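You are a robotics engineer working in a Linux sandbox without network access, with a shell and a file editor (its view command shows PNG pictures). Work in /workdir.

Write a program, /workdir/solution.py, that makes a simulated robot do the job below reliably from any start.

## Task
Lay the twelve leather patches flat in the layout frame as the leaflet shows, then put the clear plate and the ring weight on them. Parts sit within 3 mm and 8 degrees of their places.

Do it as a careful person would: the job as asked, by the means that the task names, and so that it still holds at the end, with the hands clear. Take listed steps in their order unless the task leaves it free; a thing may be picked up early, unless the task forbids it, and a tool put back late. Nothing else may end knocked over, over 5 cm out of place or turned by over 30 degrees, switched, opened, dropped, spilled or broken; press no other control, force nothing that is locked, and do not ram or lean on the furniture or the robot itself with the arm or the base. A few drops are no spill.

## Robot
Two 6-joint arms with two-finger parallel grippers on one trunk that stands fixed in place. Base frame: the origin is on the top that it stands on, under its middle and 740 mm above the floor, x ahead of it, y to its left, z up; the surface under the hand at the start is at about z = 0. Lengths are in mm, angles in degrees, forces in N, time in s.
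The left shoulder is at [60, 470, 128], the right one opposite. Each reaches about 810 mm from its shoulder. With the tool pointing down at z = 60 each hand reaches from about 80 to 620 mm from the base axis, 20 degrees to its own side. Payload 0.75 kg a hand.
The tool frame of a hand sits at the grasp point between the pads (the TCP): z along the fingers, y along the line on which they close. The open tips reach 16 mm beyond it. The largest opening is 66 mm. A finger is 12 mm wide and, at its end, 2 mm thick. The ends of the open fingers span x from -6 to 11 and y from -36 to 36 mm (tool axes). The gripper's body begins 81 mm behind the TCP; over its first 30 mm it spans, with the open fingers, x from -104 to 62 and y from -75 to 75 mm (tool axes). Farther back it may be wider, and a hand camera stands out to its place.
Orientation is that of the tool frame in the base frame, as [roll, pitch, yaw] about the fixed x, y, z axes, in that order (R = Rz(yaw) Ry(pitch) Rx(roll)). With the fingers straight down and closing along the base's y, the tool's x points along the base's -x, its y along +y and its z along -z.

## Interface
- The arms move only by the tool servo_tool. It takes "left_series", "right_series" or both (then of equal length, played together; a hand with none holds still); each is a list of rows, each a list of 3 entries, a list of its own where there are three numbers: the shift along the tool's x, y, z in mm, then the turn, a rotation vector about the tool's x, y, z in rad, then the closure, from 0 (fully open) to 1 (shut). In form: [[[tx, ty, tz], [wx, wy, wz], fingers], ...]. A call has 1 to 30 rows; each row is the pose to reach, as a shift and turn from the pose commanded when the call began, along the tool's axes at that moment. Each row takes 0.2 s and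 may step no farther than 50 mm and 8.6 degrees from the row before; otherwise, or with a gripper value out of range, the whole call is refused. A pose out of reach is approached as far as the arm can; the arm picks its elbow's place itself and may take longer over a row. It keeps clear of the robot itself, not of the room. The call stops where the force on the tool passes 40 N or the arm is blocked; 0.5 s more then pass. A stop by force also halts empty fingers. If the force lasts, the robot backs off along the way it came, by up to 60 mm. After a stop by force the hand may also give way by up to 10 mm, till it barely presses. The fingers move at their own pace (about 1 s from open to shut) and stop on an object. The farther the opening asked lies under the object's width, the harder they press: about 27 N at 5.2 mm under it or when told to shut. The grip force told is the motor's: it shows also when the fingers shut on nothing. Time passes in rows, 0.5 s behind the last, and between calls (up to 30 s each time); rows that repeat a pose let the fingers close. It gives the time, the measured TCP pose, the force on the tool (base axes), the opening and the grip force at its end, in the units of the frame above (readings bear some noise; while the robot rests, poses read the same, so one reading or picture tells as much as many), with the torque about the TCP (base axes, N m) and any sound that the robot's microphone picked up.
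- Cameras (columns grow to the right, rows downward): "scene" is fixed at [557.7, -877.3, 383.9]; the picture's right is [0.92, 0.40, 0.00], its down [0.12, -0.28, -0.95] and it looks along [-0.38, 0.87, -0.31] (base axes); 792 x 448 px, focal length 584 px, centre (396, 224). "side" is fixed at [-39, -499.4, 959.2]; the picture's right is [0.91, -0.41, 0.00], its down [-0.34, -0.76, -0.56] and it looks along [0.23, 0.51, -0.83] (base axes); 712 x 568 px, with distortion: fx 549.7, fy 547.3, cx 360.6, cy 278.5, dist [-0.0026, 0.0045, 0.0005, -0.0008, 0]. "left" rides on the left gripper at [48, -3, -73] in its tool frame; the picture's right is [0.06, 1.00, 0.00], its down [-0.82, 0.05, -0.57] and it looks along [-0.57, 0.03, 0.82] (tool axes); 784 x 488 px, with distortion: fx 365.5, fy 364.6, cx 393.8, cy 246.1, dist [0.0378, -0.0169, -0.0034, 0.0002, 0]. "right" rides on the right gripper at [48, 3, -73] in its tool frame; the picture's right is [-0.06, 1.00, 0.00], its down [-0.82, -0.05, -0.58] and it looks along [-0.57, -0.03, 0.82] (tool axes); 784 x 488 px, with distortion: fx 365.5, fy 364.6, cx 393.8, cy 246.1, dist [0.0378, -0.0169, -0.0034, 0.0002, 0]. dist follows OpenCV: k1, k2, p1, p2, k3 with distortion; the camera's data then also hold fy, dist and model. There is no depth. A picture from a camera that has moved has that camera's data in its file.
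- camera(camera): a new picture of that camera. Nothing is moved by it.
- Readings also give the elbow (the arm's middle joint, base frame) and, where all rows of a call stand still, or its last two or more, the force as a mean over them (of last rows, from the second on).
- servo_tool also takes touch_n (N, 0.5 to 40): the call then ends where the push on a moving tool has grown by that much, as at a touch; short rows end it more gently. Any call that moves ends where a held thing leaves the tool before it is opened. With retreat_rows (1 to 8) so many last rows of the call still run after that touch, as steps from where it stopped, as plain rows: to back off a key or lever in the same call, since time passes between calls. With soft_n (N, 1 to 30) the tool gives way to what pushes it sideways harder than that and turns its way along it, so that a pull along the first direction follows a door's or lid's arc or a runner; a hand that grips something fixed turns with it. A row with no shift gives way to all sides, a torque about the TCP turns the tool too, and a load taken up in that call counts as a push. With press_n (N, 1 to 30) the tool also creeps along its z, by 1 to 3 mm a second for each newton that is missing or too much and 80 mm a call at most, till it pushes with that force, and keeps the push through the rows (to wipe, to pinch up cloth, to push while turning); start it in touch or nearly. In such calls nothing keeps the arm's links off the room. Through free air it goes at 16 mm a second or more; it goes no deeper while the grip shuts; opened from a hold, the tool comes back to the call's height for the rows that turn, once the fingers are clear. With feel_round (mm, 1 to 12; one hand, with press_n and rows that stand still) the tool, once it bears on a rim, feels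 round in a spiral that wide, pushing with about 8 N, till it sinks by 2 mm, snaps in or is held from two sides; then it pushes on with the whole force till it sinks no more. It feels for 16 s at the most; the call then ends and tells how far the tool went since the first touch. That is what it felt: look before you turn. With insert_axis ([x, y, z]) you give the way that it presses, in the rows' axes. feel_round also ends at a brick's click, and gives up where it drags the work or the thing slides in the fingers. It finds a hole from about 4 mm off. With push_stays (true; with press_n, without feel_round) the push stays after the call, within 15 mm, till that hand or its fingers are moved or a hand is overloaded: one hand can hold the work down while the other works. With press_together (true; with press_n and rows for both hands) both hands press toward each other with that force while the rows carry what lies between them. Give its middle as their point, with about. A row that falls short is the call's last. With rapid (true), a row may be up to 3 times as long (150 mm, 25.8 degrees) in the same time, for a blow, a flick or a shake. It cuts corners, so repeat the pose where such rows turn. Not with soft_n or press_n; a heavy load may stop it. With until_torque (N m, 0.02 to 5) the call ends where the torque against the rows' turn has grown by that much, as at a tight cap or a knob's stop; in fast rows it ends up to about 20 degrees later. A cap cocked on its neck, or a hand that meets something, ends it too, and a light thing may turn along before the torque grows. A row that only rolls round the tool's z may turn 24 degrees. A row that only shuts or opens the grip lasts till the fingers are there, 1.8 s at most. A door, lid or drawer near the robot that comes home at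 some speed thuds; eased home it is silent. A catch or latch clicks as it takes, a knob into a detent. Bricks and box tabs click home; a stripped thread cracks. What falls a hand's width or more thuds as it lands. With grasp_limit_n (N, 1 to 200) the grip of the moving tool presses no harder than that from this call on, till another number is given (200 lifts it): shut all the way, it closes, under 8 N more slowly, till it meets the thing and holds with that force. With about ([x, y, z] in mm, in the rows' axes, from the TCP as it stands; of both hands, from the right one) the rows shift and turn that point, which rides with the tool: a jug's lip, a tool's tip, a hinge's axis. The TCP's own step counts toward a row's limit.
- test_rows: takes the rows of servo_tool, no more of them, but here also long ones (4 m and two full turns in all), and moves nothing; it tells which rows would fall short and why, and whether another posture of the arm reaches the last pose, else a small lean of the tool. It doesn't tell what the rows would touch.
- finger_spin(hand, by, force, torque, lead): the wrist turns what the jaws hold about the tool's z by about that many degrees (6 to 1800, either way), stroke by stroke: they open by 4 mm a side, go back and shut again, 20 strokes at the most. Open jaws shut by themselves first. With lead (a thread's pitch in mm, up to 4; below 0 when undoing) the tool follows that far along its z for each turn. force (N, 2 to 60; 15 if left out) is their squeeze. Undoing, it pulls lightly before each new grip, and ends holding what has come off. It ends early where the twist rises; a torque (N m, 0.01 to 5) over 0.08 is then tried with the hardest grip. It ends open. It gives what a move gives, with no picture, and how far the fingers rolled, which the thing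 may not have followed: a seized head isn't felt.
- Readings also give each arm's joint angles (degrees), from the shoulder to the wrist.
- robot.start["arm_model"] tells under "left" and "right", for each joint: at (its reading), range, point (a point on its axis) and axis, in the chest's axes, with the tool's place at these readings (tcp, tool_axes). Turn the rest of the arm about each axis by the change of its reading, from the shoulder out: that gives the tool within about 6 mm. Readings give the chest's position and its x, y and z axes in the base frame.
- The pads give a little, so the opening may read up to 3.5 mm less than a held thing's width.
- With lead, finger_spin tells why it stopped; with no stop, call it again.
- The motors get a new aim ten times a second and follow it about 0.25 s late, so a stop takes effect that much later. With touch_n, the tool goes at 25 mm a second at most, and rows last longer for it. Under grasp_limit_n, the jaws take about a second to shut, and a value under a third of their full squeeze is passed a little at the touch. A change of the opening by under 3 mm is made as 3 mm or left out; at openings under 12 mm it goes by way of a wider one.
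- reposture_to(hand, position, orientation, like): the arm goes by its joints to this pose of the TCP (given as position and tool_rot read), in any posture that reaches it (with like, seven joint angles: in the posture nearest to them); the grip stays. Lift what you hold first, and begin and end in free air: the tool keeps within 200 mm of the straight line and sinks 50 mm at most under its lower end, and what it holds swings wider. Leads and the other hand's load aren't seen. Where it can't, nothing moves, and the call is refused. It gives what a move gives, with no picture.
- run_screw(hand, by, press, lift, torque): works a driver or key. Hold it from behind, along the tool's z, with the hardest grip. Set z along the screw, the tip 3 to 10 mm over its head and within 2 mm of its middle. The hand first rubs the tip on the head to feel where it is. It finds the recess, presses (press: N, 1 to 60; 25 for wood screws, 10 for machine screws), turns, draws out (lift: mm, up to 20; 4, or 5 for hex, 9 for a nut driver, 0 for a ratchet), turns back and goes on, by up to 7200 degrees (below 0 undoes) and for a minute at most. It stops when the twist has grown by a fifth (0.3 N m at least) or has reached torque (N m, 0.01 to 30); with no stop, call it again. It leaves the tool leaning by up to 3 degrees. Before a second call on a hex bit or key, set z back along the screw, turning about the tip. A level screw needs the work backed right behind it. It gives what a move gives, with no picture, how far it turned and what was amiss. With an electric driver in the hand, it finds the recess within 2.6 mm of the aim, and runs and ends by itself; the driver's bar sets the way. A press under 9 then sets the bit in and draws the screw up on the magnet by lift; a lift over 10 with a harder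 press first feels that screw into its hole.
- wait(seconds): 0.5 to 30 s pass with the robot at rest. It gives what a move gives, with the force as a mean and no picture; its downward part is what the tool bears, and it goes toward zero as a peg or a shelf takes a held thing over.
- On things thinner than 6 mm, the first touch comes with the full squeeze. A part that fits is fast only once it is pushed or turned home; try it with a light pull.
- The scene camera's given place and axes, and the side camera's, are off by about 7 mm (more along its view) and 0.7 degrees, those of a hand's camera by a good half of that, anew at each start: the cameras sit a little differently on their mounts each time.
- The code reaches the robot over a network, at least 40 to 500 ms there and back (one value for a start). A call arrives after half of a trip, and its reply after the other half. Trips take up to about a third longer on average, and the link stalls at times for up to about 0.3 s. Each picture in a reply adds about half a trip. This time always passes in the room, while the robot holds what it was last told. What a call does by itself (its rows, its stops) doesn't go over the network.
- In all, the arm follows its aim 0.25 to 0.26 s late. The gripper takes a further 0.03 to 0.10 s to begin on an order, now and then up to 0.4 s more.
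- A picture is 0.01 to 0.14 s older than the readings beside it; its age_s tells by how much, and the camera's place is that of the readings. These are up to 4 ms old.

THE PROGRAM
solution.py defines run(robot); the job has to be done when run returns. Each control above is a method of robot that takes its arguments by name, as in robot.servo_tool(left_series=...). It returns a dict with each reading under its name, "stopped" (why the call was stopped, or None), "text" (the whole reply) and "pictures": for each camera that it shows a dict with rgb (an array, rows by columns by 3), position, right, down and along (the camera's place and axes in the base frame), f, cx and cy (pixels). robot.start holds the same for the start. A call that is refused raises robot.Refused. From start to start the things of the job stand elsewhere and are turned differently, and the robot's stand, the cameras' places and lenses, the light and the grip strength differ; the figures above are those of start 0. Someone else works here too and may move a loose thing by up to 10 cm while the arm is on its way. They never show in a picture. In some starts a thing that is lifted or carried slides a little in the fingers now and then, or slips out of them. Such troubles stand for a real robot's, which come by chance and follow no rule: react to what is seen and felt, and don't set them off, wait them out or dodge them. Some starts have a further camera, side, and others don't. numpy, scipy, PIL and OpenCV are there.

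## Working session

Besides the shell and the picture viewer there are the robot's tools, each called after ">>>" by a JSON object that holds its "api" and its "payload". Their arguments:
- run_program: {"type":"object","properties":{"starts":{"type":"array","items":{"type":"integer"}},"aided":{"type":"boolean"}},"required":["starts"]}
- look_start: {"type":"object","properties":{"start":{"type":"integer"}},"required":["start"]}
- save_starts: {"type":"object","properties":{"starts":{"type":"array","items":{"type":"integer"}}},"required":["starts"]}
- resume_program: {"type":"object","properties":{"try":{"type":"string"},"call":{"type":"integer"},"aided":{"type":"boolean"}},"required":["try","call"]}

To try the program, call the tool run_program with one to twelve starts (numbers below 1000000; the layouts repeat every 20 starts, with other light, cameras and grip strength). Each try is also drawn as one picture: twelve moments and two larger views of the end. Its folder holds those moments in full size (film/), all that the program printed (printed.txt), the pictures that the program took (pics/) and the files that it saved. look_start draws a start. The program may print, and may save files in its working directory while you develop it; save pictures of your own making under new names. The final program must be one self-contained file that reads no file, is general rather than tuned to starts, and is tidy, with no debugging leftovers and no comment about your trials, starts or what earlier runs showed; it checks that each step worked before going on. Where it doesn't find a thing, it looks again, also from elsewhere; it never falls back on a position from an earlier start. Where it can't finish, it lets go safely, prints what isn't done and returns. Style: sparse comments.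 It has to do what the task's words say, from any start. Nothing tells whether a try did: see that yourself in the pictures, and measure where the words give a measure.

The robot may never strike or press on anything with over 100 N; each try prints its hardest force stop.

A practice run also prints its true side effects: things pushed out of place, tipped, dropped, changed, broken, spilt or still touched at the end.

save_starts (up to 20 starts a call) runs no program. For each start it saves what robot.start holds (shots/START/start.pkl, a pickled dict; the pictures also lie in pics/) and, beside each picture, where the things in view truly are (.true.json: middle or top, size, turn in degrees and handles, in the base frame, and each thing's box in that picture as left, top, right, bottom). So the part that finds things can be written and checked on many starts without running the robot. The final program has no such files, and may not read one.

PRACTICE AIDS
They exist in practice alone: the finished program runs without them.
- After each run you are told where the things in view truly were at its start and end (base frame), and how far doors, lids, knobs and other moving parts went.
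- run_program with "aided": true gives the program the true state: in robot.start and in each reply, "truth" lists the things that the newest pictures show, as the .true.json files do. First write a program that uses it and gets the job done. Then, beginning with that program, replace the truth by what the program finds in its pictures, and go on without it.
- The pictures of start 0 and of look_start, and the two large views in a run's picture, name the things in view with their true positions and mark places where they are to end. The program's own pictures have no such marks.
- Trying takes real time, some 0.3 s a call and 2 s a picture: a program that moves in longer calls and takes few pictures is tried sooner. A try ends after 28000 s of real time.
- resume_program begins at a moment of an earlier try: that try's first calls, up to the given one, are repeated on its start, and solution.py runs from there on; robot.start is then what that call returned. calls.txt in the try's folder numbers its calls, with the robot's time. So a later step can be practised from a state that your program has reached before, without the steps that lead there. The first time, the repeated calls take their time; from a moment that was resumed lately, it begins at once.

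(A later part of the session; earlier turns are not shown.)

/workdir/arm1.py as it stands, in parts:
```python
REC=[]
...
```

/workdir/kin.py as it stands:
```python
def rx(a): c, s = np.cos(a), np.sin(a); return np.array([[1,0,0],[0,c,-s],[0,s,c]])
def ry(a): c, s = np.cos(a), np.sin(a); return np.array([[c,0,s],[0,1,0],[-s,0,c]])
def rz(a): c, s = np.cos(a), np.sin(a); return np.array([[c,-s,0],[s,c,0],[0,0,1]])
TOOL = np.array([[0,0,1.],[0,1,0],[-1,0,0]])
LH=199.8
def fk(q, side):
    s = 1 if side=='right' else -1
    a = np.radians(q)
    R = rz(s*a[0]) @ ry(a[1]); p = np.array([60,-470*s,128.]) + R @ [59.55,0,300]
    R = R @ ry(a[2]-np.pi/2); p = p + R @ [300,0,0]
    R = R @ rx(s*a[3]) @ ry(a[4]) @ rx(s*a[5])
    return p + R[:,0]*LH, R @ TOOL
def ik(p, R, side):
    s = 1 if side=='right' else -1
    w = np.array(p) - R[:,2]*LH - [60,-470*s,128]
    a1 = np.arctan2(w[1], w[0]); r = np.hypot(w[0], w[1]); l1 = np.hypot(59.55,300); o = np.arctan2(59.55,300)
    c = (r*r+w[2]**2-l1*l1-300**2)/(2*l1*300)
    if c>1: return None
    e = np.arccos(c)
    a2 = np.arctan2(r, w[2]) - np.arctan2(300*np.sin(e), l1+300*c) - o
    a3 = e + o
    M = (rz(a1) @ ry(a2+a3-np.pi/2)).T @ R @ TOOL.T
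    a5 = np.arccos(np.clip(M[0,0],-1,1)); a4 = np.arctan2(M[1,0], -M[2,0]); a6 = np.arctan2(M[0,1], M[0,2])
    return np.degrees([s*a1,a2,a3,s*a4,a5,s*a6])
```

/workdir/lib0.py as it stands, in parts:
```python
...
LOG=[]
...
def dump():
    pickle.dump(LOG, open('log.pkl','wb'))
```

```bash
cd /workdir; cut -c1-200 runs/007_start0/printed.txt | head -62; python3 - <<'E'
import pickle,numpy as np
np.set_printoptions(precision=1,suppress=True,linewidth=150)
L,R=pickle.load(open('/workdir/runs/007_start0/log.pkl','rb'))
for r in R:
    if r['side']=='left' and (abs(r['q']-r['qs'][-1]).max()>4 or r['stopped']): print(r['q0'],r['qs'][-1],r['q'],r['f'],r['stopped'] is not None)
E
```

```text
right [280, -300, 200] [ 0.5 -2.  -2.1] [-0.3  1.5 -0.9]
right [226.  -7. 170.] [ 0.3  0.4 -1.4]
right [226.  -7. 120.] [-3.1  3.9 -2.1] [-3.  -0.2 -0.1] [ 0.8 -1.8 -0.3]
right [196. -67. 100.] [ 2.1  0.7 -0.8] [ 0.7 -0.4 -0.1]
right [196.  -7.  75.] [ 0.  -3.3 -0.3] [-0.3  0.6 -0.4]
right [196.  43.  75.] [-0.3  0.3  0.4]
right [236.  -7.  75.] [-1.2  3.4  0.8] [-0.7 -1.1 -0.2]
right [236. -77.  70.] [ 1.2 -0.2  1.9] [ 0.3 -1.9  1. ] [-0.8  0.5 -0.2]
right [286. -77.  70.] [-2.2  0.6  0. ] [ 0.2 -0.3  0.4]
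right [256.  -7.  80.] [ 0.5 -0.4 -1.4]
right [256.  -7.  80.] [-0.4  0.4  0.1]
right [256.  -7.  80.] [ 0.   0.2 -0.8]
right [256.  -7.  80.] [0.8 0.5 1.4]
right [256. -67.  80.] [ 1.5  1.1 -0.3]
right [256. -67. 130.] [-0.9  1.1 -0.6]
right [256.  -7. 130.] [-0.2 -0.3 -0.5]
right [206.  -7. 130.] [-0.4 -1.   0.8]
right [136.  -7.  80.] [ 0.2 -2.3 -3.9] [-0.9 -2.9 -2.2] [0.5 0.5 1.9] [-0.2  0.9  0.8]
right [ 136. -107.   80.] [0.2 4.7 2.9] [-0.2 -1.3 -0.8]
right [ 136. -207.   80.] [-1.7 -0.7 -1.8] [ 0.4 -3.  -1.9] [ 0.8 -1.3  0.4]
right [ 256. -207.  100.] [0.4 0.  0. ]
right [ 256. -307.  140.] [0.  0.  3.6] [-0.9 -0.9  2.1] [ 0.   0.2 -0.7]
right [216. -27.  70.] [-0.6 -2.5 -7. ] [ 0.6  1.3 -1. ]
right [219.6 -25.7  69. ] [-1.6  1.1 -0.3] [0.7 0.2 0.4]
right [223.3 -25.5  69.4] [0.6 0.8 0.7] [ 0.8 -0.5 -0.6]
right [221.1 -26.   68.8] [-0.4 -0.1 -0.1]
right [217.7 -26.1  68.7] [ 0.1 -0.1  0.3]
right [217.8 -23.2  69. ] [-1.3 -0.4  0.3] [-0.8  0.9  0.6] [0.6 0.4 0.6]
right [218.4 -19.8  69.6] [0.6 0.4 0.3]
right [219.  -22.4  69.9] [ 0.6  1.4 -1.7] [ 0.7 -0.2  0.7]
right [219.7 -25.6  70.6] [ 0.9 -2.  -0.1] [ 1.2 -1.4 -0.7] [0.1 0.  0. ]
right [219.8 -25.6  75.6] [-0.7 -0.7 -2.1] [-0.6  0.3  1.4] [0.7 0.7 1.1] [1.2 0.7 0.4]
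right [221.  -24.9  81. ] [0.  1.8 1.8] [1.2 1.7 3.1] [0.3 0.4 0.3]
right [221.3 -24.5  76.3] [-0.5 -0.3  0.8]
right [220.8 -24.8  72.1] [-0.2 -0.7 -1.2] [-0.9 -1.5 -1.3] [-1.2  1.   0.2] [-0.3 -0.3 -0.6]
right [250, -150, 150] [-1.2  1.8  0.4] [ 0.1 -0.7  0.4]
right [ 250.1 -150.7  150.4] [ 0.2 -0.5 -0.2]
right [ 250.2 -151.7  150.2] [ 0.7 -0.3 -0.1]
right [ 250.7 -152.1  150.1] [-0.1 -0.1  0.1]
right [ 256.67 -314.5   189.  ] [1.93 0.9  2.3 ] [ 0.03 -1.8   1.3 ] [-0.77 -0.1  -0.4 ]
right [ 201. -316.   79.] [-1.4  0.   0.5]
right [ 272. -314.   79.] [-1.4 -0.1 -1.8] [ 1.3  0.4 -0.3]
right [ 268. -226.   79.] [ 0.4 -3.5  0.1] [ 0.3  0.8 -0.3]
right [ 281. -398.   79.] [-0.8  4.7  1.5] [ 0.  -0.2 -0.2]
right [ 196. -231.   79.] [ 3.  -3.  -3.9] [ 1.2  0.7 -2.9] [1.1 1.8 1. ] [-0.6  0.5  1.7]
right [ 202. -402.   79.] [-0.5  1.8  1.2] [ 0.6 -1.3  0.7]
right [280, -330, 200] [-1.9  1.9 -0.8] [-0.1  0.8  0.9]
left [280, 300, 200] [-0.2  0.7  0.8]
left [226.  -7. 170.] [ 0.3  0.4 -7.3] [-0.1 -0.9  0.3]
left [226.  -7. 120.] [ 0.5 -0.7 -1.3]
left [196.  53. 100.] [-0.8 -2.5  1.5] [0.2 1.  0.3]
left [196.  -7.  75.] [-0.2  2.6 -0.3] [-0.5 -0.8  0.1]
left [196. -57.  75.] [-0.3  0.4 -3.1] [-0.3 -1.2  2.5] [ 0.2 -1.3  2.6] [ 0.3 -1.   1. ]
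left [236.  -7.  75.] [-1.9  1.9 -3.9] [-0.7  2.4 -2.5] [0.8 0.  1.7]
left [236.  63.  70.] [ 1.1 -4.8  2. ] [1.2 1.7 0.1] [0.5 1.4 0.1]
left [286.  63.  70.] [-1.7  1.2  0.7] [0.7 0.  0.9]
left [256.  -7.  80.] [ 0.3 -0.5 -0.6]
left [256.  -7.  80.] [-1.2 -0.5 -1.5]
left [256.  -7.  80.] [ 1.5 -0.4  2.7] [ 0.9 -0.6  0.6]
left [256.  -7.  80.] [-3.2  1.3 -5.7] [-1.4 -0.4  0.2]
left [256.  53.  80.] [  2.4 -53.7   1. ] [  4.5 -53.    1.6] [  7.  -51.8   1.7] [  8.2 -51.2   2.1]
left [256.  53. 130.] [ 10.1 -50.2 -47.4] [ 14.6 -48.4 -47.2] [ 16.3 -47.4 -46.7] [ 19.7 -45.  -49.6]
[ 67.7  35.   66.5   0.3  78.3 157.8] [ 65.2  23.8  82.    0.1  71.8 -54.5] [ 67.3  33.6  68.8   0.1  76.9 174.6] [ 1.9 -5.1 -0.2] False
[ 67.3  33.6  68.8   0.1  76.9 174.6] [ 64.6  22.2  84.7   0.2  70.8 -25.1] [ 67.   33.6  68.8   0.4  77.  174.7] [ 1.  -2.2 -1.1] False
[ 67.   33.6  68.8   0.4  77.  174.7] [  62.7   13.7   99.4   -0.1   65.3 -239.2] [ 66.7  33.6  68.7   0.8  77.1 174.6] [ 0.7 -2.2 -2. ] False
[ 66.7  33.6  68.7   0.8  77.1 174.6] [  62.4   12.9  100.7    0.    64.9 -224.7] [ 66.6  33.5  68.8   0.9  77.  174.7] [ 1.7 -3.  -1.1] False
[ 66.6  33.5  68.8   0.9  77.  174.7] [  60.9    4.4  115.5   -0.9   59.3 -438.7] [ 66.4  33.5  68.8   1.1  77.  174.7] [ 0.  -3.4 -1.7] False
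[ 66.4  33.5  68.8   1.1  77.  174.7] [  60.7    3.7  116.8   -0.7   58.9 -424.3] [ 66.1  33.5  68.8   1.4  77.  174.6] [ 1.4 -3.5  0. ] False
[ 66.1  33.5  68.8   1.4  77.  174.6] [  59.7   -4.9  131.6   -2.1   53.2 -638.3] [ 65.8  33.4  68.8   1.7  77.  174.6] [ 1.7 -3.3 -1.1] False
[ 65.8  33.4  68.8   1.7  77.  174.6] [  59.5   -5.6  132.8   -2.    52.9 -623.8] [ 65.8  33.4  68.8   1.7  77.  174.6] [ 0.5 -3.7 -0.6] False
[ 65.8  33.4  68.8   1.7  77.  174.6] [  62.6   -1.4  122.2  -12.9   78.7 -834.8] [ 65.5  33.3  68.9   2.1  76.9 174.6] [ 1.8 -4.8 -0.9] False
[ 65.5  33.3  68.9   2.1  76.9 174.6] [  61.7   -1.   120.9  -11.2   81.4 -820.9] [ 65.4  33.3  68.9   2.1  76.9 174.6] [ 2.  -5.2 -0.5] False
[ 65.4  33.3  68.9   2.1  76.9 174.6] [   64.9     1.1   111.    -22.5   106.7 -1031.8] [ 64.7  33.4  68.8   2.9  77.  174.6] [ 1.9 -3.1 -0.6] False
[ 64.7  33.4  68.8   2.9  77.  174.6] [   64.      1.5   109.7   -20.7   109.4 -1018. ] [ 64.4  33.3  68.9   3.3  76.9 174.7] [ 2.4 -3.4 -0.4] False
[ 64.4  33.3  68.9   3.3  76.9 174.7] [   67.9     3.6    99.4   -32.6   135.5 -1224.7] [ 64.4  33.3  68.9   3.3  77.  174.7] [ 0.5 -4.4 -1.1] False
[ 64.4  33.3  68.9   3.3  77.  174.7] [   67.3     4.     98.4   -31.4   137.5 -1215.2] [ 64.   33.3  68.9   3.7  77.  174.7] [ 1.6 -3.8 -0.9] False
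[ 64.   33.3  68.9   3.7  77.  174.7] [   71.6     6.1    88.2   -43.7   163.5 -1421.8] [ 63.5  33.3  69.2   4.2  76.8 174.6] [ 3.3 -7.2 -0.5] False
[ 63.5  33.3  69.2   4.2  76.8 174.6] [   71.      6.5    87.2   -42.5   165.5 -1412.4] [ 63.2  33.1  69.8   4.6  76.2 174.6] [ 2.7 -6.  -0.1] False
[ 63.2  33.1  69.8   4.6  76.2 174.6] [   72.2    -8.    101.    -36.9   147.6 -1436.5] [ 65.9  41.2  65.1  -6.6  85.8 151.3] [-2.2  4.8  2. ] False
[ 65.9  41.2  65.1  -6.6  85.8 151.3] [   70.7   -28.4   118.7   -20.3   120.6 -1437.2] [ 69.4  43.9  61.5 -19.6  90.9 147.9] [ 3.9 -3.6  7.4] True
[ 30.2 -30.2 148.2   0.3  63.   30. ] [ 31.5 -32.1 147.6  -2.1  64.3  32. ] [ 30.  -30.3 148.9  -0.   63.   31.4] [1.2 0.2 0.2] True
[ 30.1 -30.3 148.7   0.   63.   31.6] [ 32.  -32.9 148.1  -0.   63.1  30.4] [ 30.  -30.3 148.6   0.   63.   31.8] [ 1.1  0.1 -0.3] True
```

```bash
cd /workdir
python3 - <<'E'
import pickle,numpy as np,cv2
L,R=pickle.load(open('/workdir/runs/007_start0/log.pkl','rb'))
print([(i,l['side'][0],l['name']) for i,l in enumerate(L) if i==0 or l['name']!=L[i-1]['name']])
ims=[L[i]['pic']['rgb'][:,:,::-1] for i in (0,15,6,8,35,37)]
cv2.imwrite('tmp/a.jpg',np.vstack([np.hstack(ims[i:i+2]) for i in (0,2,4)]))
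E
```

```text
[(0, 'r', 'frame'), (21, 'r', 'small'), (33, 'r', 'grip'), (36, 'r', 'board'), (37, 'r', 'patch'), (43, 'l', 'frame'), (64, 'l', 'small'), (76, 'l', 'grip'), (79, 'l', 'board'), (80, 'l', 'patch')]
```

View /workdir/tmp/a.jpg

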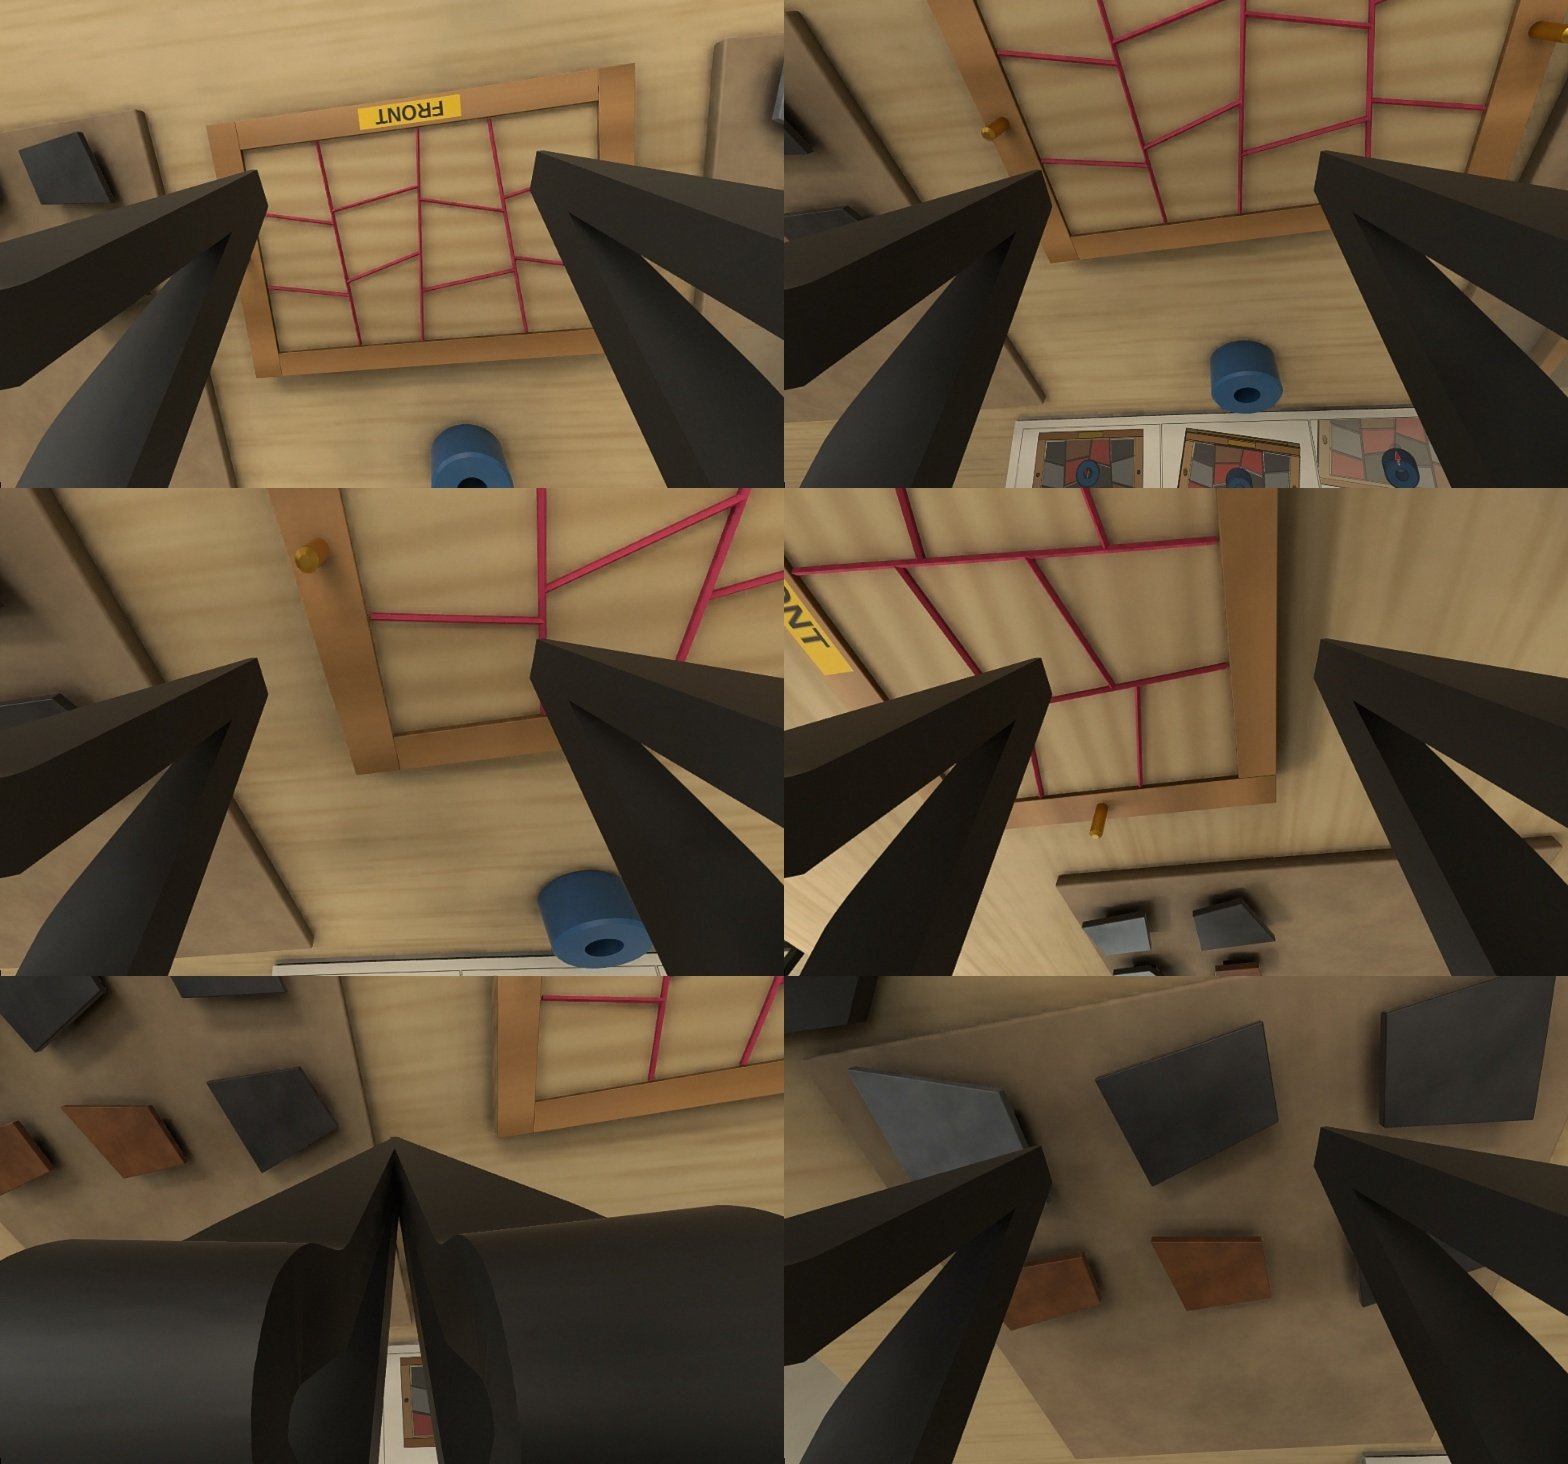

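```bash
cd /workdir; cat > tmp/ba.py <<'E'
exec(open('/workdir/lib0.py').read()); exec(open('/workdir/kin.py').read())
from scipy.optimize import least_squares
from scipy.sparse import lil_matrix
L,REC=pickle.load(open('/workdir/runs/007_start0/log.pkl','rb'))
def KD(c): return np.array([[c['f'],0,c['cx']],[0,c['fy'],c['cy']],[0,0,1]]),np.array(c['dist'])
def proj(c,P,k=(1,0,0,0)):
    x,y=P[...,0]/P[...,2],P[...,1]/P[...,2]; k1,k2,p1,p2,k3=c['dist']; r=x*x+y*y; s=1+(k1+k[3])*r+k2*r*r
    return np.stack([k[0]*c['f']*(x*s+2*p1*x*y+p2*(r+2*x*x))+c['cx']+k[1],k[0]*c['fy']*(y*s+p1*(r+2*y*y)+2*p2*x*y)+c['cy']+k[2]],-1)
def cam(c): return np.array([c['right'],c['down'],c['along']]).T,np.array(c['position'])
def T(R,p): M=np.eye(4); M[:3,:3]=R; M[:3,3]=p; return M
def ap(M,P): return P@M[:3,:3].T+M[:3,3]
inv=np.linalg.inv
def ex(x): return T(Rot.from_rotvec(x[3:]).as_matrix(),x[:3])
def lg(M): return np.r_[M[:3,3],Rot.from_matrix(M[:3,:3]).as_rotvec()]
def fingermask(l):
    rgb=l['pic']['rgb'].astype(float); m=(cv2.GaussianBlur(rgb,(0,0),1.5).max(2)<75).astype(np.uint8)
    n,lab=cv2.connectedComponents(m); m=np.isin(lab,[lab[300,5],lab[300,778],lab[480,100],lab[480,720]])&(lab>0)
    return cv2.dilate(m.astype(np.uint8),np.ones((15,15)))
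def prof(img,px,n,R,st=.5):
    s=np.arange(-R,R+.01,st); t=n[:,::-1]*[1,-1]; out=0
    for a in (-1.5,0,1.5):
        Q=(px+a*t)[:,None]+s[None,:,None]*n[:,None]
        out=out+cv2.remap(img,Q[...,0].astype(np.float32),Q[...,1].astype(np.float32),cv2.INTER_LINEAR,borderMode=cv2.BORDER_REPLICATE)/3
    return s,out
if __name__=='__main__':
    c=L[0]['pic']; K,D=KD(c)
    obj=np.array([[-85,-125,19],[-85,125,19],[85,-125,19],[-69,-106,19],[-69,106,19],[69,-106,19.]]); px=np.array([[207,126],[635,64],[256,377],[243,150],[598,102],[279,352.]])
    ok,r,t=cv2.solvePnP(obj,px,K,D); M=T(cv2.Rodrigues(r)[0],t.ravel()); print(proj(c,ap(M,obj))-px, inv(M)[:3,3])
    def back(p,z):
        u=cv2.undistortPoints(np.array(p,float).reshape(-1,1,2),K,D)[:,0]; C=inv(M); d=np.c_[u,np.ones(len(u))]@C[:3,:3].T
        return (C[:3,3]+d*((z-C[2,3])/d[:,2])[:,None])[:,:2]
    rib=[[(491,119),(527,331)],[(418,129),(423,339)],[(318,142),(360,343)],[(505,198),(531,189)],[(515,258),(562,264)],[(421,200),(504,211)],[(423,290),(514,271)],[(334,211),(419,187)],[(349,283),(420,254)],[(267,215),(333,224)],[(268,287),(349,295)]]
    ribs=np.array([back(r,15) for r in rib]); print(ribs.reshape(-1,4)); print(back([(358,108),(460,94),(361,130),(462,117)],19))
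    pickle.dump((M,ribs),open('/workdir/tmp/init.pkl','wb'))
E
python3 tmp/ba.py
```

```text
[[ 0.84  0.37]
 [-0.04  0.86]
 [ 0.54 -0.84]
 [-1.19 -0.74]
 [ 0.11 -0.85]
 [-0.22  1.21]] [-36.89   7.95 247.71]
[[ -68.14   48.1    66.88   62.09]
 [ -68.15    4.74   67.69   -5.78]
 [ -68.21  -58.07   67.49  -49.17]
 [ -20.85   53.53  -24.51   69.06]
 [  17.46   57.4    24.02   85.37]
 [ -25.41    2.3   -12.94   52.48]
 [  33.45   -2.32   25.86   56.31]
 [ -24.47  -54.24  -33.58    1.87]
 [  24.35  -51.04    9.12   -1.82]
 [ -26.49  -99.21  -16.16  -56.13]
 [  22.23 -107.33   32.66  -52.17]]
[[-84.04 -29.59]
 [-83.69  30.82]
 [-71.38 -29.45]
 [-70.95  31.  ]]
```

```bash
cd /workdir; cat > tmp/ba2.py <<'E'
import sys; sys.path.insert(0,'/workdir/tmp')
__name__='x'; exec(open('/workdir/tmp/ba.py').read())
M0,ribs=pickle.load(open('/workdir/tmp/init.pkl','rb'))
# model: col ribs v at u=-70,70; cross ribs u at the ends
def lineat(r,i,a): return r[0,1-i]+(a-r[0,i])*(r[1,1-i]-r[0,1-i])/(r[1,i]-r[0,i])
VE=[(55,105),(55,105),(0,55),(0,55),(-55,0),(-55,0),(-105,-55),(-105,-55)]
m0=[lineat(r,0,a) for r in ribs[:3] for a in (-70,70)]+[lineat(r,1,a) for r,v in zip(ribs[3:],VE) for a in v]
m0=np.array(m0+[1.1,1.3,15,69,106,-84,-71,30,85,1,0,0,0])
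def segs(m):
    hw,hh,zf,a,b,l0,l1,l2,ow=m[22:31]; S=[]
    for i in range(3): S.append(('rib',[-70,m[2*i],zf],[70,m[2*i+1],zf]))
    for i,v in enumerate(VE): S.append(('rib',[m[6+2*i],v[0],zf],[m[7+2*i],v[1],zf]))
    for A,B,k in ((ow,125,'out'),(a,b,'in')):
        c=[(-A,-B),(A,-B),(A,B),(-A,B)]
        for i in range(4): S.append((k,[*c[i],19],[*c[(i+1)%4],19]))
    c=[(l0,-l2),(l1,-l2),(l1,l2),(l0,l2)]
    for i in (1,3): S.append(('lab',[*c[i],19],[*c[(i+1)%4],19]))
    return [s[0] for s in S],np.array([s[1:] for s in S],float)
def pts(m,M,si,f,sd):
    k,S=segs(m); P=S[si,0]+(S[si,1]-S[si,0])*f[:,None]; t=S[si,1]-S[si,0]; t/=np.linalg.norm(t,axis=1)[:,None]
    n=np.c_[-t[:,1],t[:,0],0*f]; C=inv(M)[:3,3]; v=P-C; sl=(v*n).sum(1)/-v[:,2]
    off=np.where(sd>0,np.maximum(m[22],m[23]*sl),np.minimum(-m[22],m[23]*sl))*(sd!=0)
    return P+n*off[:,None],t,n
idx=list(range(0,21))+list(range(21,33))+list(range(43,55))
C0=inv(M0); F=C0@inv(T(*cam(L[0]['pic'])))
Ms={}
for i in idx:
    l=L[i]; l['fm']=fingermask(l); lin=(l['pic']['rgb'].astype(np.float32)/255)
    l['img']=cv2.GaussianBlur(lin,(0,0),.6)
def measure(l,m,M,R,ribonly=False):
    c=l['pic']; k,S=segs(m); si=[];f=[];sd=[]
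    for i,s in enumerate(S):
        if ribonly and k[i]!='rib': continue
        ln=np.linalg.norm(s[1]-s[0]); ff=np.arange(7,ln-7,3)/ln
        if k[i]=='lab': ff=np.arange(2,ln-1,2)/ln
        for d in ((-1,1) if k[i]=='rib' else (0,)): si+=[i]*len(ff); f+=list(ff); sd+=[d]*len(ff)
    si,f,sd=map(np.array,(si,f,sd)); P,t,n=pts(m,M,si,f,sd); Pc=ap(M,P)
    px=proj(c,Pc,m[31:]); ok=(Pc[:,2]>30)&(px>8).all(1)&(px<[776,480]).all(1)&(np.abs(Pc[:,:2]/Pc[:,2:]).max(1)<1.3)
    ok[ok]=l['fm'][px[ok,1].astype(int),px[ok,0].astype(int)]==0
    si,f,sd,P,t,n,px=[a[ok] for a in (si,f,sd,P,t,n,px)]
    tt=proj(c,ap(M,P+t),m[31:])-px; nn=tt[:,::-1]*[1,-1]; nn/=np.linalg.norm(nn,axis=1)[:,None]
    nn*=np.sign(((proj(c,ap(M,P+n),m[31:])-px)*nn).sum(1))[:,None]
    s,pr=prof(l['img'],px,nn,R+1); g=(pr[:,2:]-pr[:,:-2]); s=s[1:-1]
    kk=np.array(k)[si]; red=np.log(pr[...,0]+.02)-np.log(pr[...,1]+.02); gr=red[:,2:]-red[:,:-2]
    sc=np.where((kk=='rib')[:,None],g[...,1]*sd[:,None]*(1 if R<5 else (-gr*sd[:,None]>.03)),np.linalg.norm(g,axis=2))
    j=np.argmax((sc*np.exp(-.5*(s/R)**2))[:,1:-1],1)+1; r=np.arange(len(j)); a,b,d=sc[r,j-1],sc[r,j],sc[r,j+1]
    ok=(b>=a)&(b>=d)&(b>.02); o=s[j]+.25*(a-d)/np.minimum(a-2*b+d,-1e-6)
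    return [x[ok] for x in (si,f,sd,px+nn*o[:,None],nn)]
def res(l,m,M,o): return ((proj(l['pic'],ap(M,pts(m,M,*o[:3])[0]),m[31:])-o[3])*o[4]).sum(1)
def track(l,m,M,Rs):
    for R in Rs:
        o=measure(l,m,M,R,R>4)
        x=least_squares(lambda x:np.r_[res(l,m,ex(x)@M,o),x[:3]/3,x[3:]*30],np.zeros(6),loss='cauchy',f_scale=max(R/5,.4),x_scale=[1,1,1,.01,.01,.01]).x; M=ex(x)@M
    return M,o
m=m0
for i in idx:
    l=L[i]; Cr=T(*cam(l['pic']))
    best=None
    starts=[F@Cr]+[inv(Ms[j])@inv(T(*cam(L[j]['pic'])))@Cr for j in list(Ms)[-2:]]+[T(np.eye(3),[-256+dx,7+dy,0])@Cr@ex(np.array([0,0,0,a,0,0])) for dx,dy in ((0,0),(10,0),(-10,0),(0,10),(0,-10)) for a in (0,)]
    for C in starts:
        M,o=track(l,m,inv(C),(40,30,20,12,8,4,3)); r=res(l,m,M,o); sc=(abs(r)<1).sum()
        if best is None or sc>best[0]: best=(sc,M,len(r))
        if sc>.8*len(r) and sc>150: break
    Ms[i]=best[1]
for it in range(4):
    O={i:measure(L[i],m,Ms[i],3 if it<2 else 2) for i in idx}
    free=np.arange(len(m)) if it>1 else np.arange(31)
    def fun(x):
        mm=m.copy(); mm[free]=x[:len(free)]; X=x[len(free):].reshape(-1,6)
        return np.concatenate([res(L[i],mm,ex(X[k])@Ms[i],O[i]) for k,i in enumerate(idx)]+[(mm[:22]-m0[:22])*.01])
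    ns=np.cumsum([0]+[len(O[i][0]) for i in idx]); sp=lil_matrix((ns[-1]+22,len(free)+6*len(idx))); sp[:,:len(free)]=1
    for k in range(len(idx)): sp[ns[k]:ns[k+1],len(free)+6*k:len(free)+6*k+6]=1
    from scipy.optimize._numdiff import approx_derivative
    x=np.r_[m[free],np.zeros(6*len(idx))]
    for _ in range(6):
        r=fun(x); J=approx_derivative(fun,x,sparsity=sp,method='2-point',abs_step=1e-5); w=1/(1+(r/.5)**2); Jw=J.multiply(w[:,None]).tocsr()
        x=x-np.linalg.solve((J.T@Jw).toarray()+1e-6*np.eye(len(x)),Jw.T@r)
    m=m.copy(); m[free]=x[:len(free)]
    for k,i in enumerate(idx): Ms[i]=ex(x[len(free)+6*k:][:6])@Ms[i]
    print(np.median(abs(r)),m[:6],m[6:22],m[22:31],m[31:]*[100,1,1,100])
print([(i,len(O[i][0]),round(float(np.mean(abs(res(L[i],m,Ms[i],O[i]))<.7)),2)) for i in idx])
pickle.dump((m,Ms),open('/workdir/tmp/ba.pkl','wb'))
E
time python3 tmp/ba2.py
```

```text
Traceback (most recent call last):
  File "/workdir/tmp/ba2.py", line 61, in <module>
    M,o=track(l,m,inv(C),(40,30,20,12,8,4,3)); r=res(l,m,M,o); sc=(abs(r)<1).sum()
        ~~~~~^^^^^^^^^^^^^^^^^^^^^^^^^^^^^^^^
  File "/workdir/tmp/ba2.py", line 52, in track
    o=measure(l,m,M,R,R>4)
  File "/workdir/tmp/ba2.py", line 43, in measure
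    s,pr=prof(l['img'],px,nn,R+1); g=(pr[:,2:]-pr[:,:-2]); s=s[1:-1]
         ~~~~^^^^^^^^^^^^^^^^^^^^
  File "<string>", line 23, in prof
cv2.error: OpenCV(4.12.0) /io/opencv/modules/imgproc/src/imgwarp.cpp:1703: error: (-215:Assertion failed) !_map1.empty() in function 'remap'


real	0m11.784s
user	0m10.723s
sys	0m0.494s
```

```bash
cd /workdir; python3 - <<'E'
s=open('tmp/ba2.py').read()
s=s.replace("        M,o=track(l,m,inv(C),(40,30,20,12,8,4,3)); r=res(l,m,M,o); sc=(abs(r)<1).sum()","        try: M,o=track(l,m,inv(C),(40,30,20,12,8,4,3)); r=res(l,m,M,o); sc=(abs(r)<1).sum()\n        except Exception: continue")
s=s.replace("    Ms[i]=best[1]","    if best is None or best[0]<.5*best[2]: print('skip',i,best and best[::2]); continue\n    Ms[i]=best[1]\nidx=list(Ms)")
open('tmp/ba2.py','w').write(s)
E
time python3 tmp/ba2.py
```

```text
skip 18 (np.int64(86), 173)
0.208603809877992 [ 47.68  62.16   4.93  -5.96 -58.1  -49.26] [-20.49 -33.07  18.08  28.87 -25.62 -11.86  32.79  27.21 -24.19 -33.4   24.58   8.51 -27.29 -15.74  23.65  30.78] [  1.29   1.66  14.73  68.78 106.06 -83.61 -70.92 115.21  85.41] [100.   0.   0.   0.]
0.17373212760498774 [ 47.72  62.37   4.92  -5.9  -58.18 -49.43] [-19.93 -33.24  18.15  29.34 -25.62 -11.65  32.96  27.56 -24.12 -33.56  24.86   8.52 -26.74 -15.36  25.6   28.57] [   1.33    1.65   14.25   68.77  106.1   -83.06  -70.77 -186.12   85.55] [100.   0.   0.   0.]Traceback (most recent call last):
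  File "/workdir/tmp/ba2.py", line 69, in <module>
    O={i:measure(L[i],m,Ms[i],3 if it<2 else 2) for i in idx}
         ~~~~~~~^^^^^^^^^^^^^^^^^^^^^^^^^^^^^^^
  File "/workdir/tmp/ba2.py", line 43, in measure
    s,pr=prof(l['img'],px,nn,R+1); g=(pr[:,2:]-pr[:,:-2]); s=s[1:-1]
         ~~~~^^^^^^^^^^^^^^^^^^^^
  File "<string>", line 23, in prof
cv2.error: OpenCV(4.12.0) /io/opencv/modules/imgproc/src/imgwarp.cpp:1703: error: (-215:Assertion failed) !_map1.empty() in function 'remap'


real	1m3.835s
user	1m1.031s
sys	0m0.474s
```

```bash
cd /workdir; python3 - <<'E'
s=open('tmp/ba2.py').read()
s=s.replace("for i in (1,3): S.append(('lab'","for i in range(4): S.append(('lab'")
s=s.replace("[(mm[:22]-m0[:22])*.01]","[(mm[:31]-m0[:31])*.3]").replace("ns[-1]+22","ns[-1]+31")
s+='''
ims=[]
for i in idx:
    l=L[i]; Ct=T(rz(np.radians(1)),[256,-7,0])@inv(Ms[i]); Cr=T(*cam(l['pic']))
    print(i,l['side'][0],l['p'],'dp',Ct[:3,3]-Cr[:3,3],'rot',np.degrees(Rot.from_matrix(Ct[:3,:3]@Cr[:3,:3].T).as_rotvec()),'e',l['e'])
    im=l['pic']['rgb'][:,:,::-1].copy(); r=res(l,m,Ms[i],O[i])
    for p,a in zip(O[i][3],r): cv2.circle(im,tuple(p.astype(int)),2,(0,255,0) if abs(a)<.7 else (255,0,0),-1)
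    ims.append(cv2.resize(im,None,fx=.33,fy=.33,interpolation=cv2.INTER_AREA))
while len(ims)%6: ims.append(ims[0]*0)
cv2.imwrite('/workdir/tmp/a.jpg',np.vstack([np.hstack(ims[i:i+6]) for i in range(0,len(ims),6)]))
'''
open('tmp/ba2.py','w').write(s)
E
time python3 tmp/ba2.py
```

```text
0.19223848511939928 [ 47.64  62.19   4.86  -6.08 -58.09 -49.37] [-20.84 -32.83  17.82  29.44 -25.71 -11.84  32.87  27.22 -24.37 -33.36  24.85   8.37 -27.38 -15.8   23.5   31.09] [  1.28   1.64  14.65  68.82 106.09 -83.55 -71.06  29.62  85.43] [100.   0.   0.   0.]
0.17706650355336384 [ 47.71  62.32   4.94  -5.97 -58.08 -49.35] [-20.84 -32.32  18.02  29.36 -25.65 -11.64  32.85  27.49 -24.39 -33.33  24.81   8.52 -26.91 -15.57  24.77  29.47] [  1.31   1.77  14.48  68.77 106.12 -83.24 -71.06  29.39  85.56] [100.   0.   0.   0.]
0.12168220151144193 [ 47.45  62.58   4.86  -5.77 -58.12 -48.83] [-20.84 -32.34  17.78  29.21 -25.8  -11.59  32.54  27.16 -24.47 -33.42  24.55   8.35 -26.98 -15.63  25.31  27.79] [  1.31   1.64  14.83  68.75 106.14 -83.15 -71.01  29.49  85.54] [102.17  -2.85   5.6   -0.05]
0.1117708339460588 [ 47.4   62.69   4.85  -5.71 -58.16 -48.71] [-20.81 -32.22  17.7   29.25 -25.87 -11.47  32.44  27.22 -24.55 -33.46  24.48   8.32 -27.01 -15.71  25.34  27.54] [  1.31   1.63  14.88  68.71 106.16 -83.1  -70.97  29.49  85.49] [103.03  -3.36   8.1    0.19]
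[(0, 750, 0.93), (1, 670, 0.93), (2, 141, 0.77), (3, 122, 0.8), (4, 153, 0.82), (5, 154, 0.81), (6, 68, 0.79), (7, 799, 0.95), (8, 133, 0.95), (9, 532, 0.93), (10, 802, 1.0), (11, 774, 1.0), (12, 787, 1.0), (13, 273, 0.93), (14, 134, 0.82), (15, 293, 0.95), (16, 232, 0.82), (17, 72, 0.82), (18, 594, 0.97), (19, 210, 0.85), (20, 252, 0.81), (21, 157, 0.82), (22, 141, 0.82), (23, 134, 0.78), (24, 142, 0.85), (25, 155, 0.85), (26, 160, 0.86), (27, 160, 0.81), (28, 151, 0.85), (29, 158, 0.85), (30, 171, 0.78), (31, 171, 0.82), (32, 155, 0.77), (43, 213, 0.65), (44, 221, 0.77), (45, 145, 0.63), (46, 214, 0.71), (47, 140, 0.72), (48, 141, 0.72), (49, 106, 0.68), (50, 866, 0.84), (51, 662, 0.87), (52, 393, 0.92), (53, 805, 0.9), (54, 218, 0.72)]
0 r [226.3  -6.6 168.6] dp [ 8.38 -0.44  1.74] rot [-2.6   0.08 -2.63] e [-0.07  0.62  0.38  0.1  -0.22 -0.13]
1 r [226.8  -8.8 119.7] dp [ 7.26 -0.39 -0.32] rot [-2.33 -0.06 -2.92] e [-0.05  1.13 -0.38  0.1  -0.01  0.13]
2 r [196.7 -67.4  99.9] dp [-55.25  75.79 -28.75] rot [-11.91 -19.31 -14.42] e [ 0.08 -0.87  0.21  0.1  -0.02  0.02]
3 r [195.7  -6.4  74.6] dp [-25.95  -8.71 -49.  ] rot [ -1.46 -20.69  -8.76] e [ 0.    0.92 -0.21  0.1   0.16 -0.13]
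4 r [195.7  43.3  75.4] dp [ 1.12 -6.76 -4.68] rot [-5.86 -4.98 -3.8 ] e [ 0.15  0.97  0.03 -0.1  -0.18  0.13]
5 r [235.3  -8.1  74.8] dp [  0.46 -32.33  14.79] rot [ 2.58 -1.8  -5.23] e [-0.15 -0.69 -0.35 -0.08  0.22 -0.08]
6 r [235.2 -76.5  69.8] dp [  0.57 -85.87 -11.57] rot [22.29 -2.53  0.96] e [ 0.    0.98 -0.38  0.1   0.22 -0.13]
7 r [286.2 -77.3  70.4] dp [-724.68 -256.49 -124.86] rot [ 10.64 -74.91   3.76] e [-0.15  1.02 -0.38  0.1   0.22 -0.13]
8 r [256.5  -7.4  78.6] dp [103.86 -10.25 -33.86] rot [  0.07  30.76 -25.8 ] e [ 0.15  0.91 -0.33 -0.1   0.15  0.13]
9 r [255.6  -6.6  80.1] dp [-649.57 -369.78 -134.05] rot [ 15.85 -70.65  12.19] e [ 0.08 -1.1   0.38 -0.08 -0.22 -0.13]
10 r [256.   -6.8  79.2] dp [-697.85 -161.85 -138.6 ] rot [ 14.63 -68.48  10.43] e [-0.07 -1.06  0.15 -0.1   0.14 -0.04]
11 r [256.8  -6.5  81.4] dp [-11487.49  -6194.23   -131.45] rot [ -4.92 -74.27 -17.21] e [ 0.1   0.01 -0.28  0.01  0.22 -0.13]
12 r [257.5 -65.9  79.7] dp [-10787.07  -2432.74   -124.26] rot [ -9.54 -72.66 -24.14] e [-0.06 -1.01  0.38  0.1   0.14  0.04]
13 r [255.1 -65.9 129.4] dp [-8296.24  -406.98  -290.36] rot [ -7.35 -85.45 -15.97] e [ 0.14  1.12 -0.38 -0.1   0.22  0.03]
14 r [255.8  -7.3 129.5] dp [ -18.56 -157.92  -50.28] rot [39.86 -3.43 -5.36] e [ 0.02 -0.87  0.08  0.1   0.12  0.13]
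15 r [205.6  -8.  130.8] dp [-352.54  -90.03 -188.82] rot [-19.44 -76.61 -11.18] e [-0.01  1.08 -0.38  0.1  -0.06 -0.13]
16 r [135.8  -6.1  80.8] dp [-13.52 -20.51  15.87] rot [-0.78 -1.14 -5.22] e [-0.15  1.05  0.38  0.1  -0.01 -0.11]
17 r [ 135.8 -108.3   79.2] dp [ 78.31 -89.39 -72.99] rot [ 15.14 -10.47  34.96] e [-0.12 -0.61 -0.16 -0.08  0.22 -0.13]
18 r [ 136.8 -208.3   80.4] dp [ 158.93 -329.91 -135.  ] rot [ 18.32 -33.36  44.96] e [ 0.15  0.72 -0.38 -0.1   0.05  0.13]
19 r [ 256.4 -207.   100. ] dp [-98.27 124.18 163.16] rot [-30.69 -16.83  -9.18] e [-0.13  0.81 -0.38 -0.03  0.22 -0.13]
20 r [ 256.  -306.8  139.3] dp [-92.66  86.62 239.33] rot [-25.61 -10.25  -8.18] e [ 0.1   0.42  0.38 -0.07 -0.22 -0.13]
21 r [220.3 -25.5  69.4] dp [ -2.31 -32.25  10.63] rot [ 1.92 -2.17 -5.3 ] e [-0.06 -1.04  0.38  0.06  0.22  0.07]
22 r [224.1 -26.   68.8] dp [ -2.19 -32.96  10.24] rot [ 2.11 -2.44 -5.33] e [ 0.15  0.88  0.38 -0.1  -0.03  0.13]
23 r [220.7 -26.1  68.7] dp [ -3.67 -24.69  14.25] rot [-1.1  -1.6  -5.35] e [-0.   -1.05  0.38  0.1  -0.22 -0.13]
24 r [217.8 -26.2  69. ] dp [ -2.99 -33.08   9.57] rot [ 2.26 -2.43 -5.38] e [ 0.1  -0.92  0.21  0.1  -0.03 -0.13]
25 r [218.4 -22.8  69.6] dp [ -2.03 -30.91  11.43] rot [ 1.52 -1.98 -5.26] e [-0.15 -1.06  0.38  0.1  -0.22 -0.06]
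26 r [219.  -19.4  69.9] dp [ -1.83 -30.9   12.35] rot [ 1.6  -1.95 -5.26] e [ 0.04  1.03 -0.27  0.07  0.22 -0.13]
27 r [219.7 -22.6  70.6] dp [ -2.02 -31.9   11.52] rot [ 1.84 -2.02 -5.28] e [ 0.01 -1.06  0.38 -0.07 -0.12  0.13]
28 r [219.8 -25.6  70.6] dp [ -2.67 -32.19  10.78] rot [ 1.78 -2.27 -5.35] e [ 0.15  1.05 -0.38 -0.1   0.22  0.07]
29 r [221.  -24.9  76. ] dp [ -2.46 -29.18  13.45] rot [ 0.64 -1.83 -5.33] e [-0.15  1.01  0.38  0.1  -0.14 -0.13]
30 r [221.3 -24.5  81.3] dp [ -3.58 -32.62  13.26] rot [ 1.78 -2.28 -5.37] e [ 0.14 -1.04  0.38  0.1  -0.14 -0.07]
31 r [220.8 -24.8  77.1] dp [ -2.83 -33.84  11.95] rot [ 2.57 -2.42 -5.34] e [ 0.02  1.06 -0.03  0.09  0.16 -0.13]
32 r [220.5 -25.1  71.5] dp [ -1.85 -31.8   11.87] rot [ 1.7  -1.9  -5.37] e [-0.15 -1.04  0.23  0.1  -0.11 -0.13]
43 l [225.9  -7.9 170.3] dp [ 24.26 115.84 -51.41] rot [-34.07   3.72   0.55] e [-0.15  0.64  0.38  0.1  -0.22 -0.13]
44 l [226.5  -7.7 118.7] dp [  1.68 -52.09  32.72] rot [ 9.27 -0.97  1.43] e [ 0.15 -1.15  0.38 -0.1  -0.22 -0.13]
45 l [196.2  54.  100.3] dp [-27.49 -28.91 -43.9 ] rot [  2.06 -17.78   5.28] e [-0.15 -0.64 -0.11  0.1   0.22 -0.03]
46 l [195.5  -7.8  75.1] dp [ -9.89 -18.17  23.99] rot [ 1.06 -0.46  1.77] e [-0.14  0.81  0.12  0.06 -0.22 -0.13]
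47 l [196.3 -58.   76. ] dp [-19.46 -13.38   4.71] rot [-3.08 -4.83  1.01] e [-0.15 -1.18  0.38  0.1  -0.22 -0.01]
48 l [236.8  -7.   76.7] dp [-0.32 34.89 -3.98] rot [-20.71  -2.28   1.79] e [ 0.14  1.11 -0.05 -0.1  -0.15  0.06]
49 l [236.5  64.4  70.1] dp [-32.95 -19.36 -34.95] rot [ -2.08 -22.12   2.93] e [ 0.15  1.   -0.38  0.1   0.22  0.03]
50 l [286.7  63.   70.9] dp [-714.11  335.4  -124.65] rot [ -3.23 -75.84  -2.85] e [-0.13  1.01 -0.15  0.04 -0.02  0.07]
51 l [256.3  -7.5  79.4] dp [-808.9   899.05 -136.94] rot [-20.71 -81.   -21.97] e [ 0.13  0.82  0.03  0.1  -0.08 -0.13]
52 l [254.8  -7.5  78.5] dp [-664.76  297.74 -132.13] rot [  4.97 -68.79   8.89] e [-0.01 -1.13  0.38 -0.07 -0.21  0.13]
53 l [256.9  -7.6  80.6] dp [ -33.3  -618.18 -134.22] rot [ 46.93 -58.24  67.1 ] e [ 0.15  1.13  0.38  0.1  -0.03 -0.07]
54 l [254.6  -7.4  80.2] dp [ 0.62 33.04 41.17] rot [-19.92  -2.8    1.18] e [-0.15 -0.92 -0.38 -0.1   0.1  -0.13]
real	1m13.567s
user	1m10.627s
sys	0m0.574s
```

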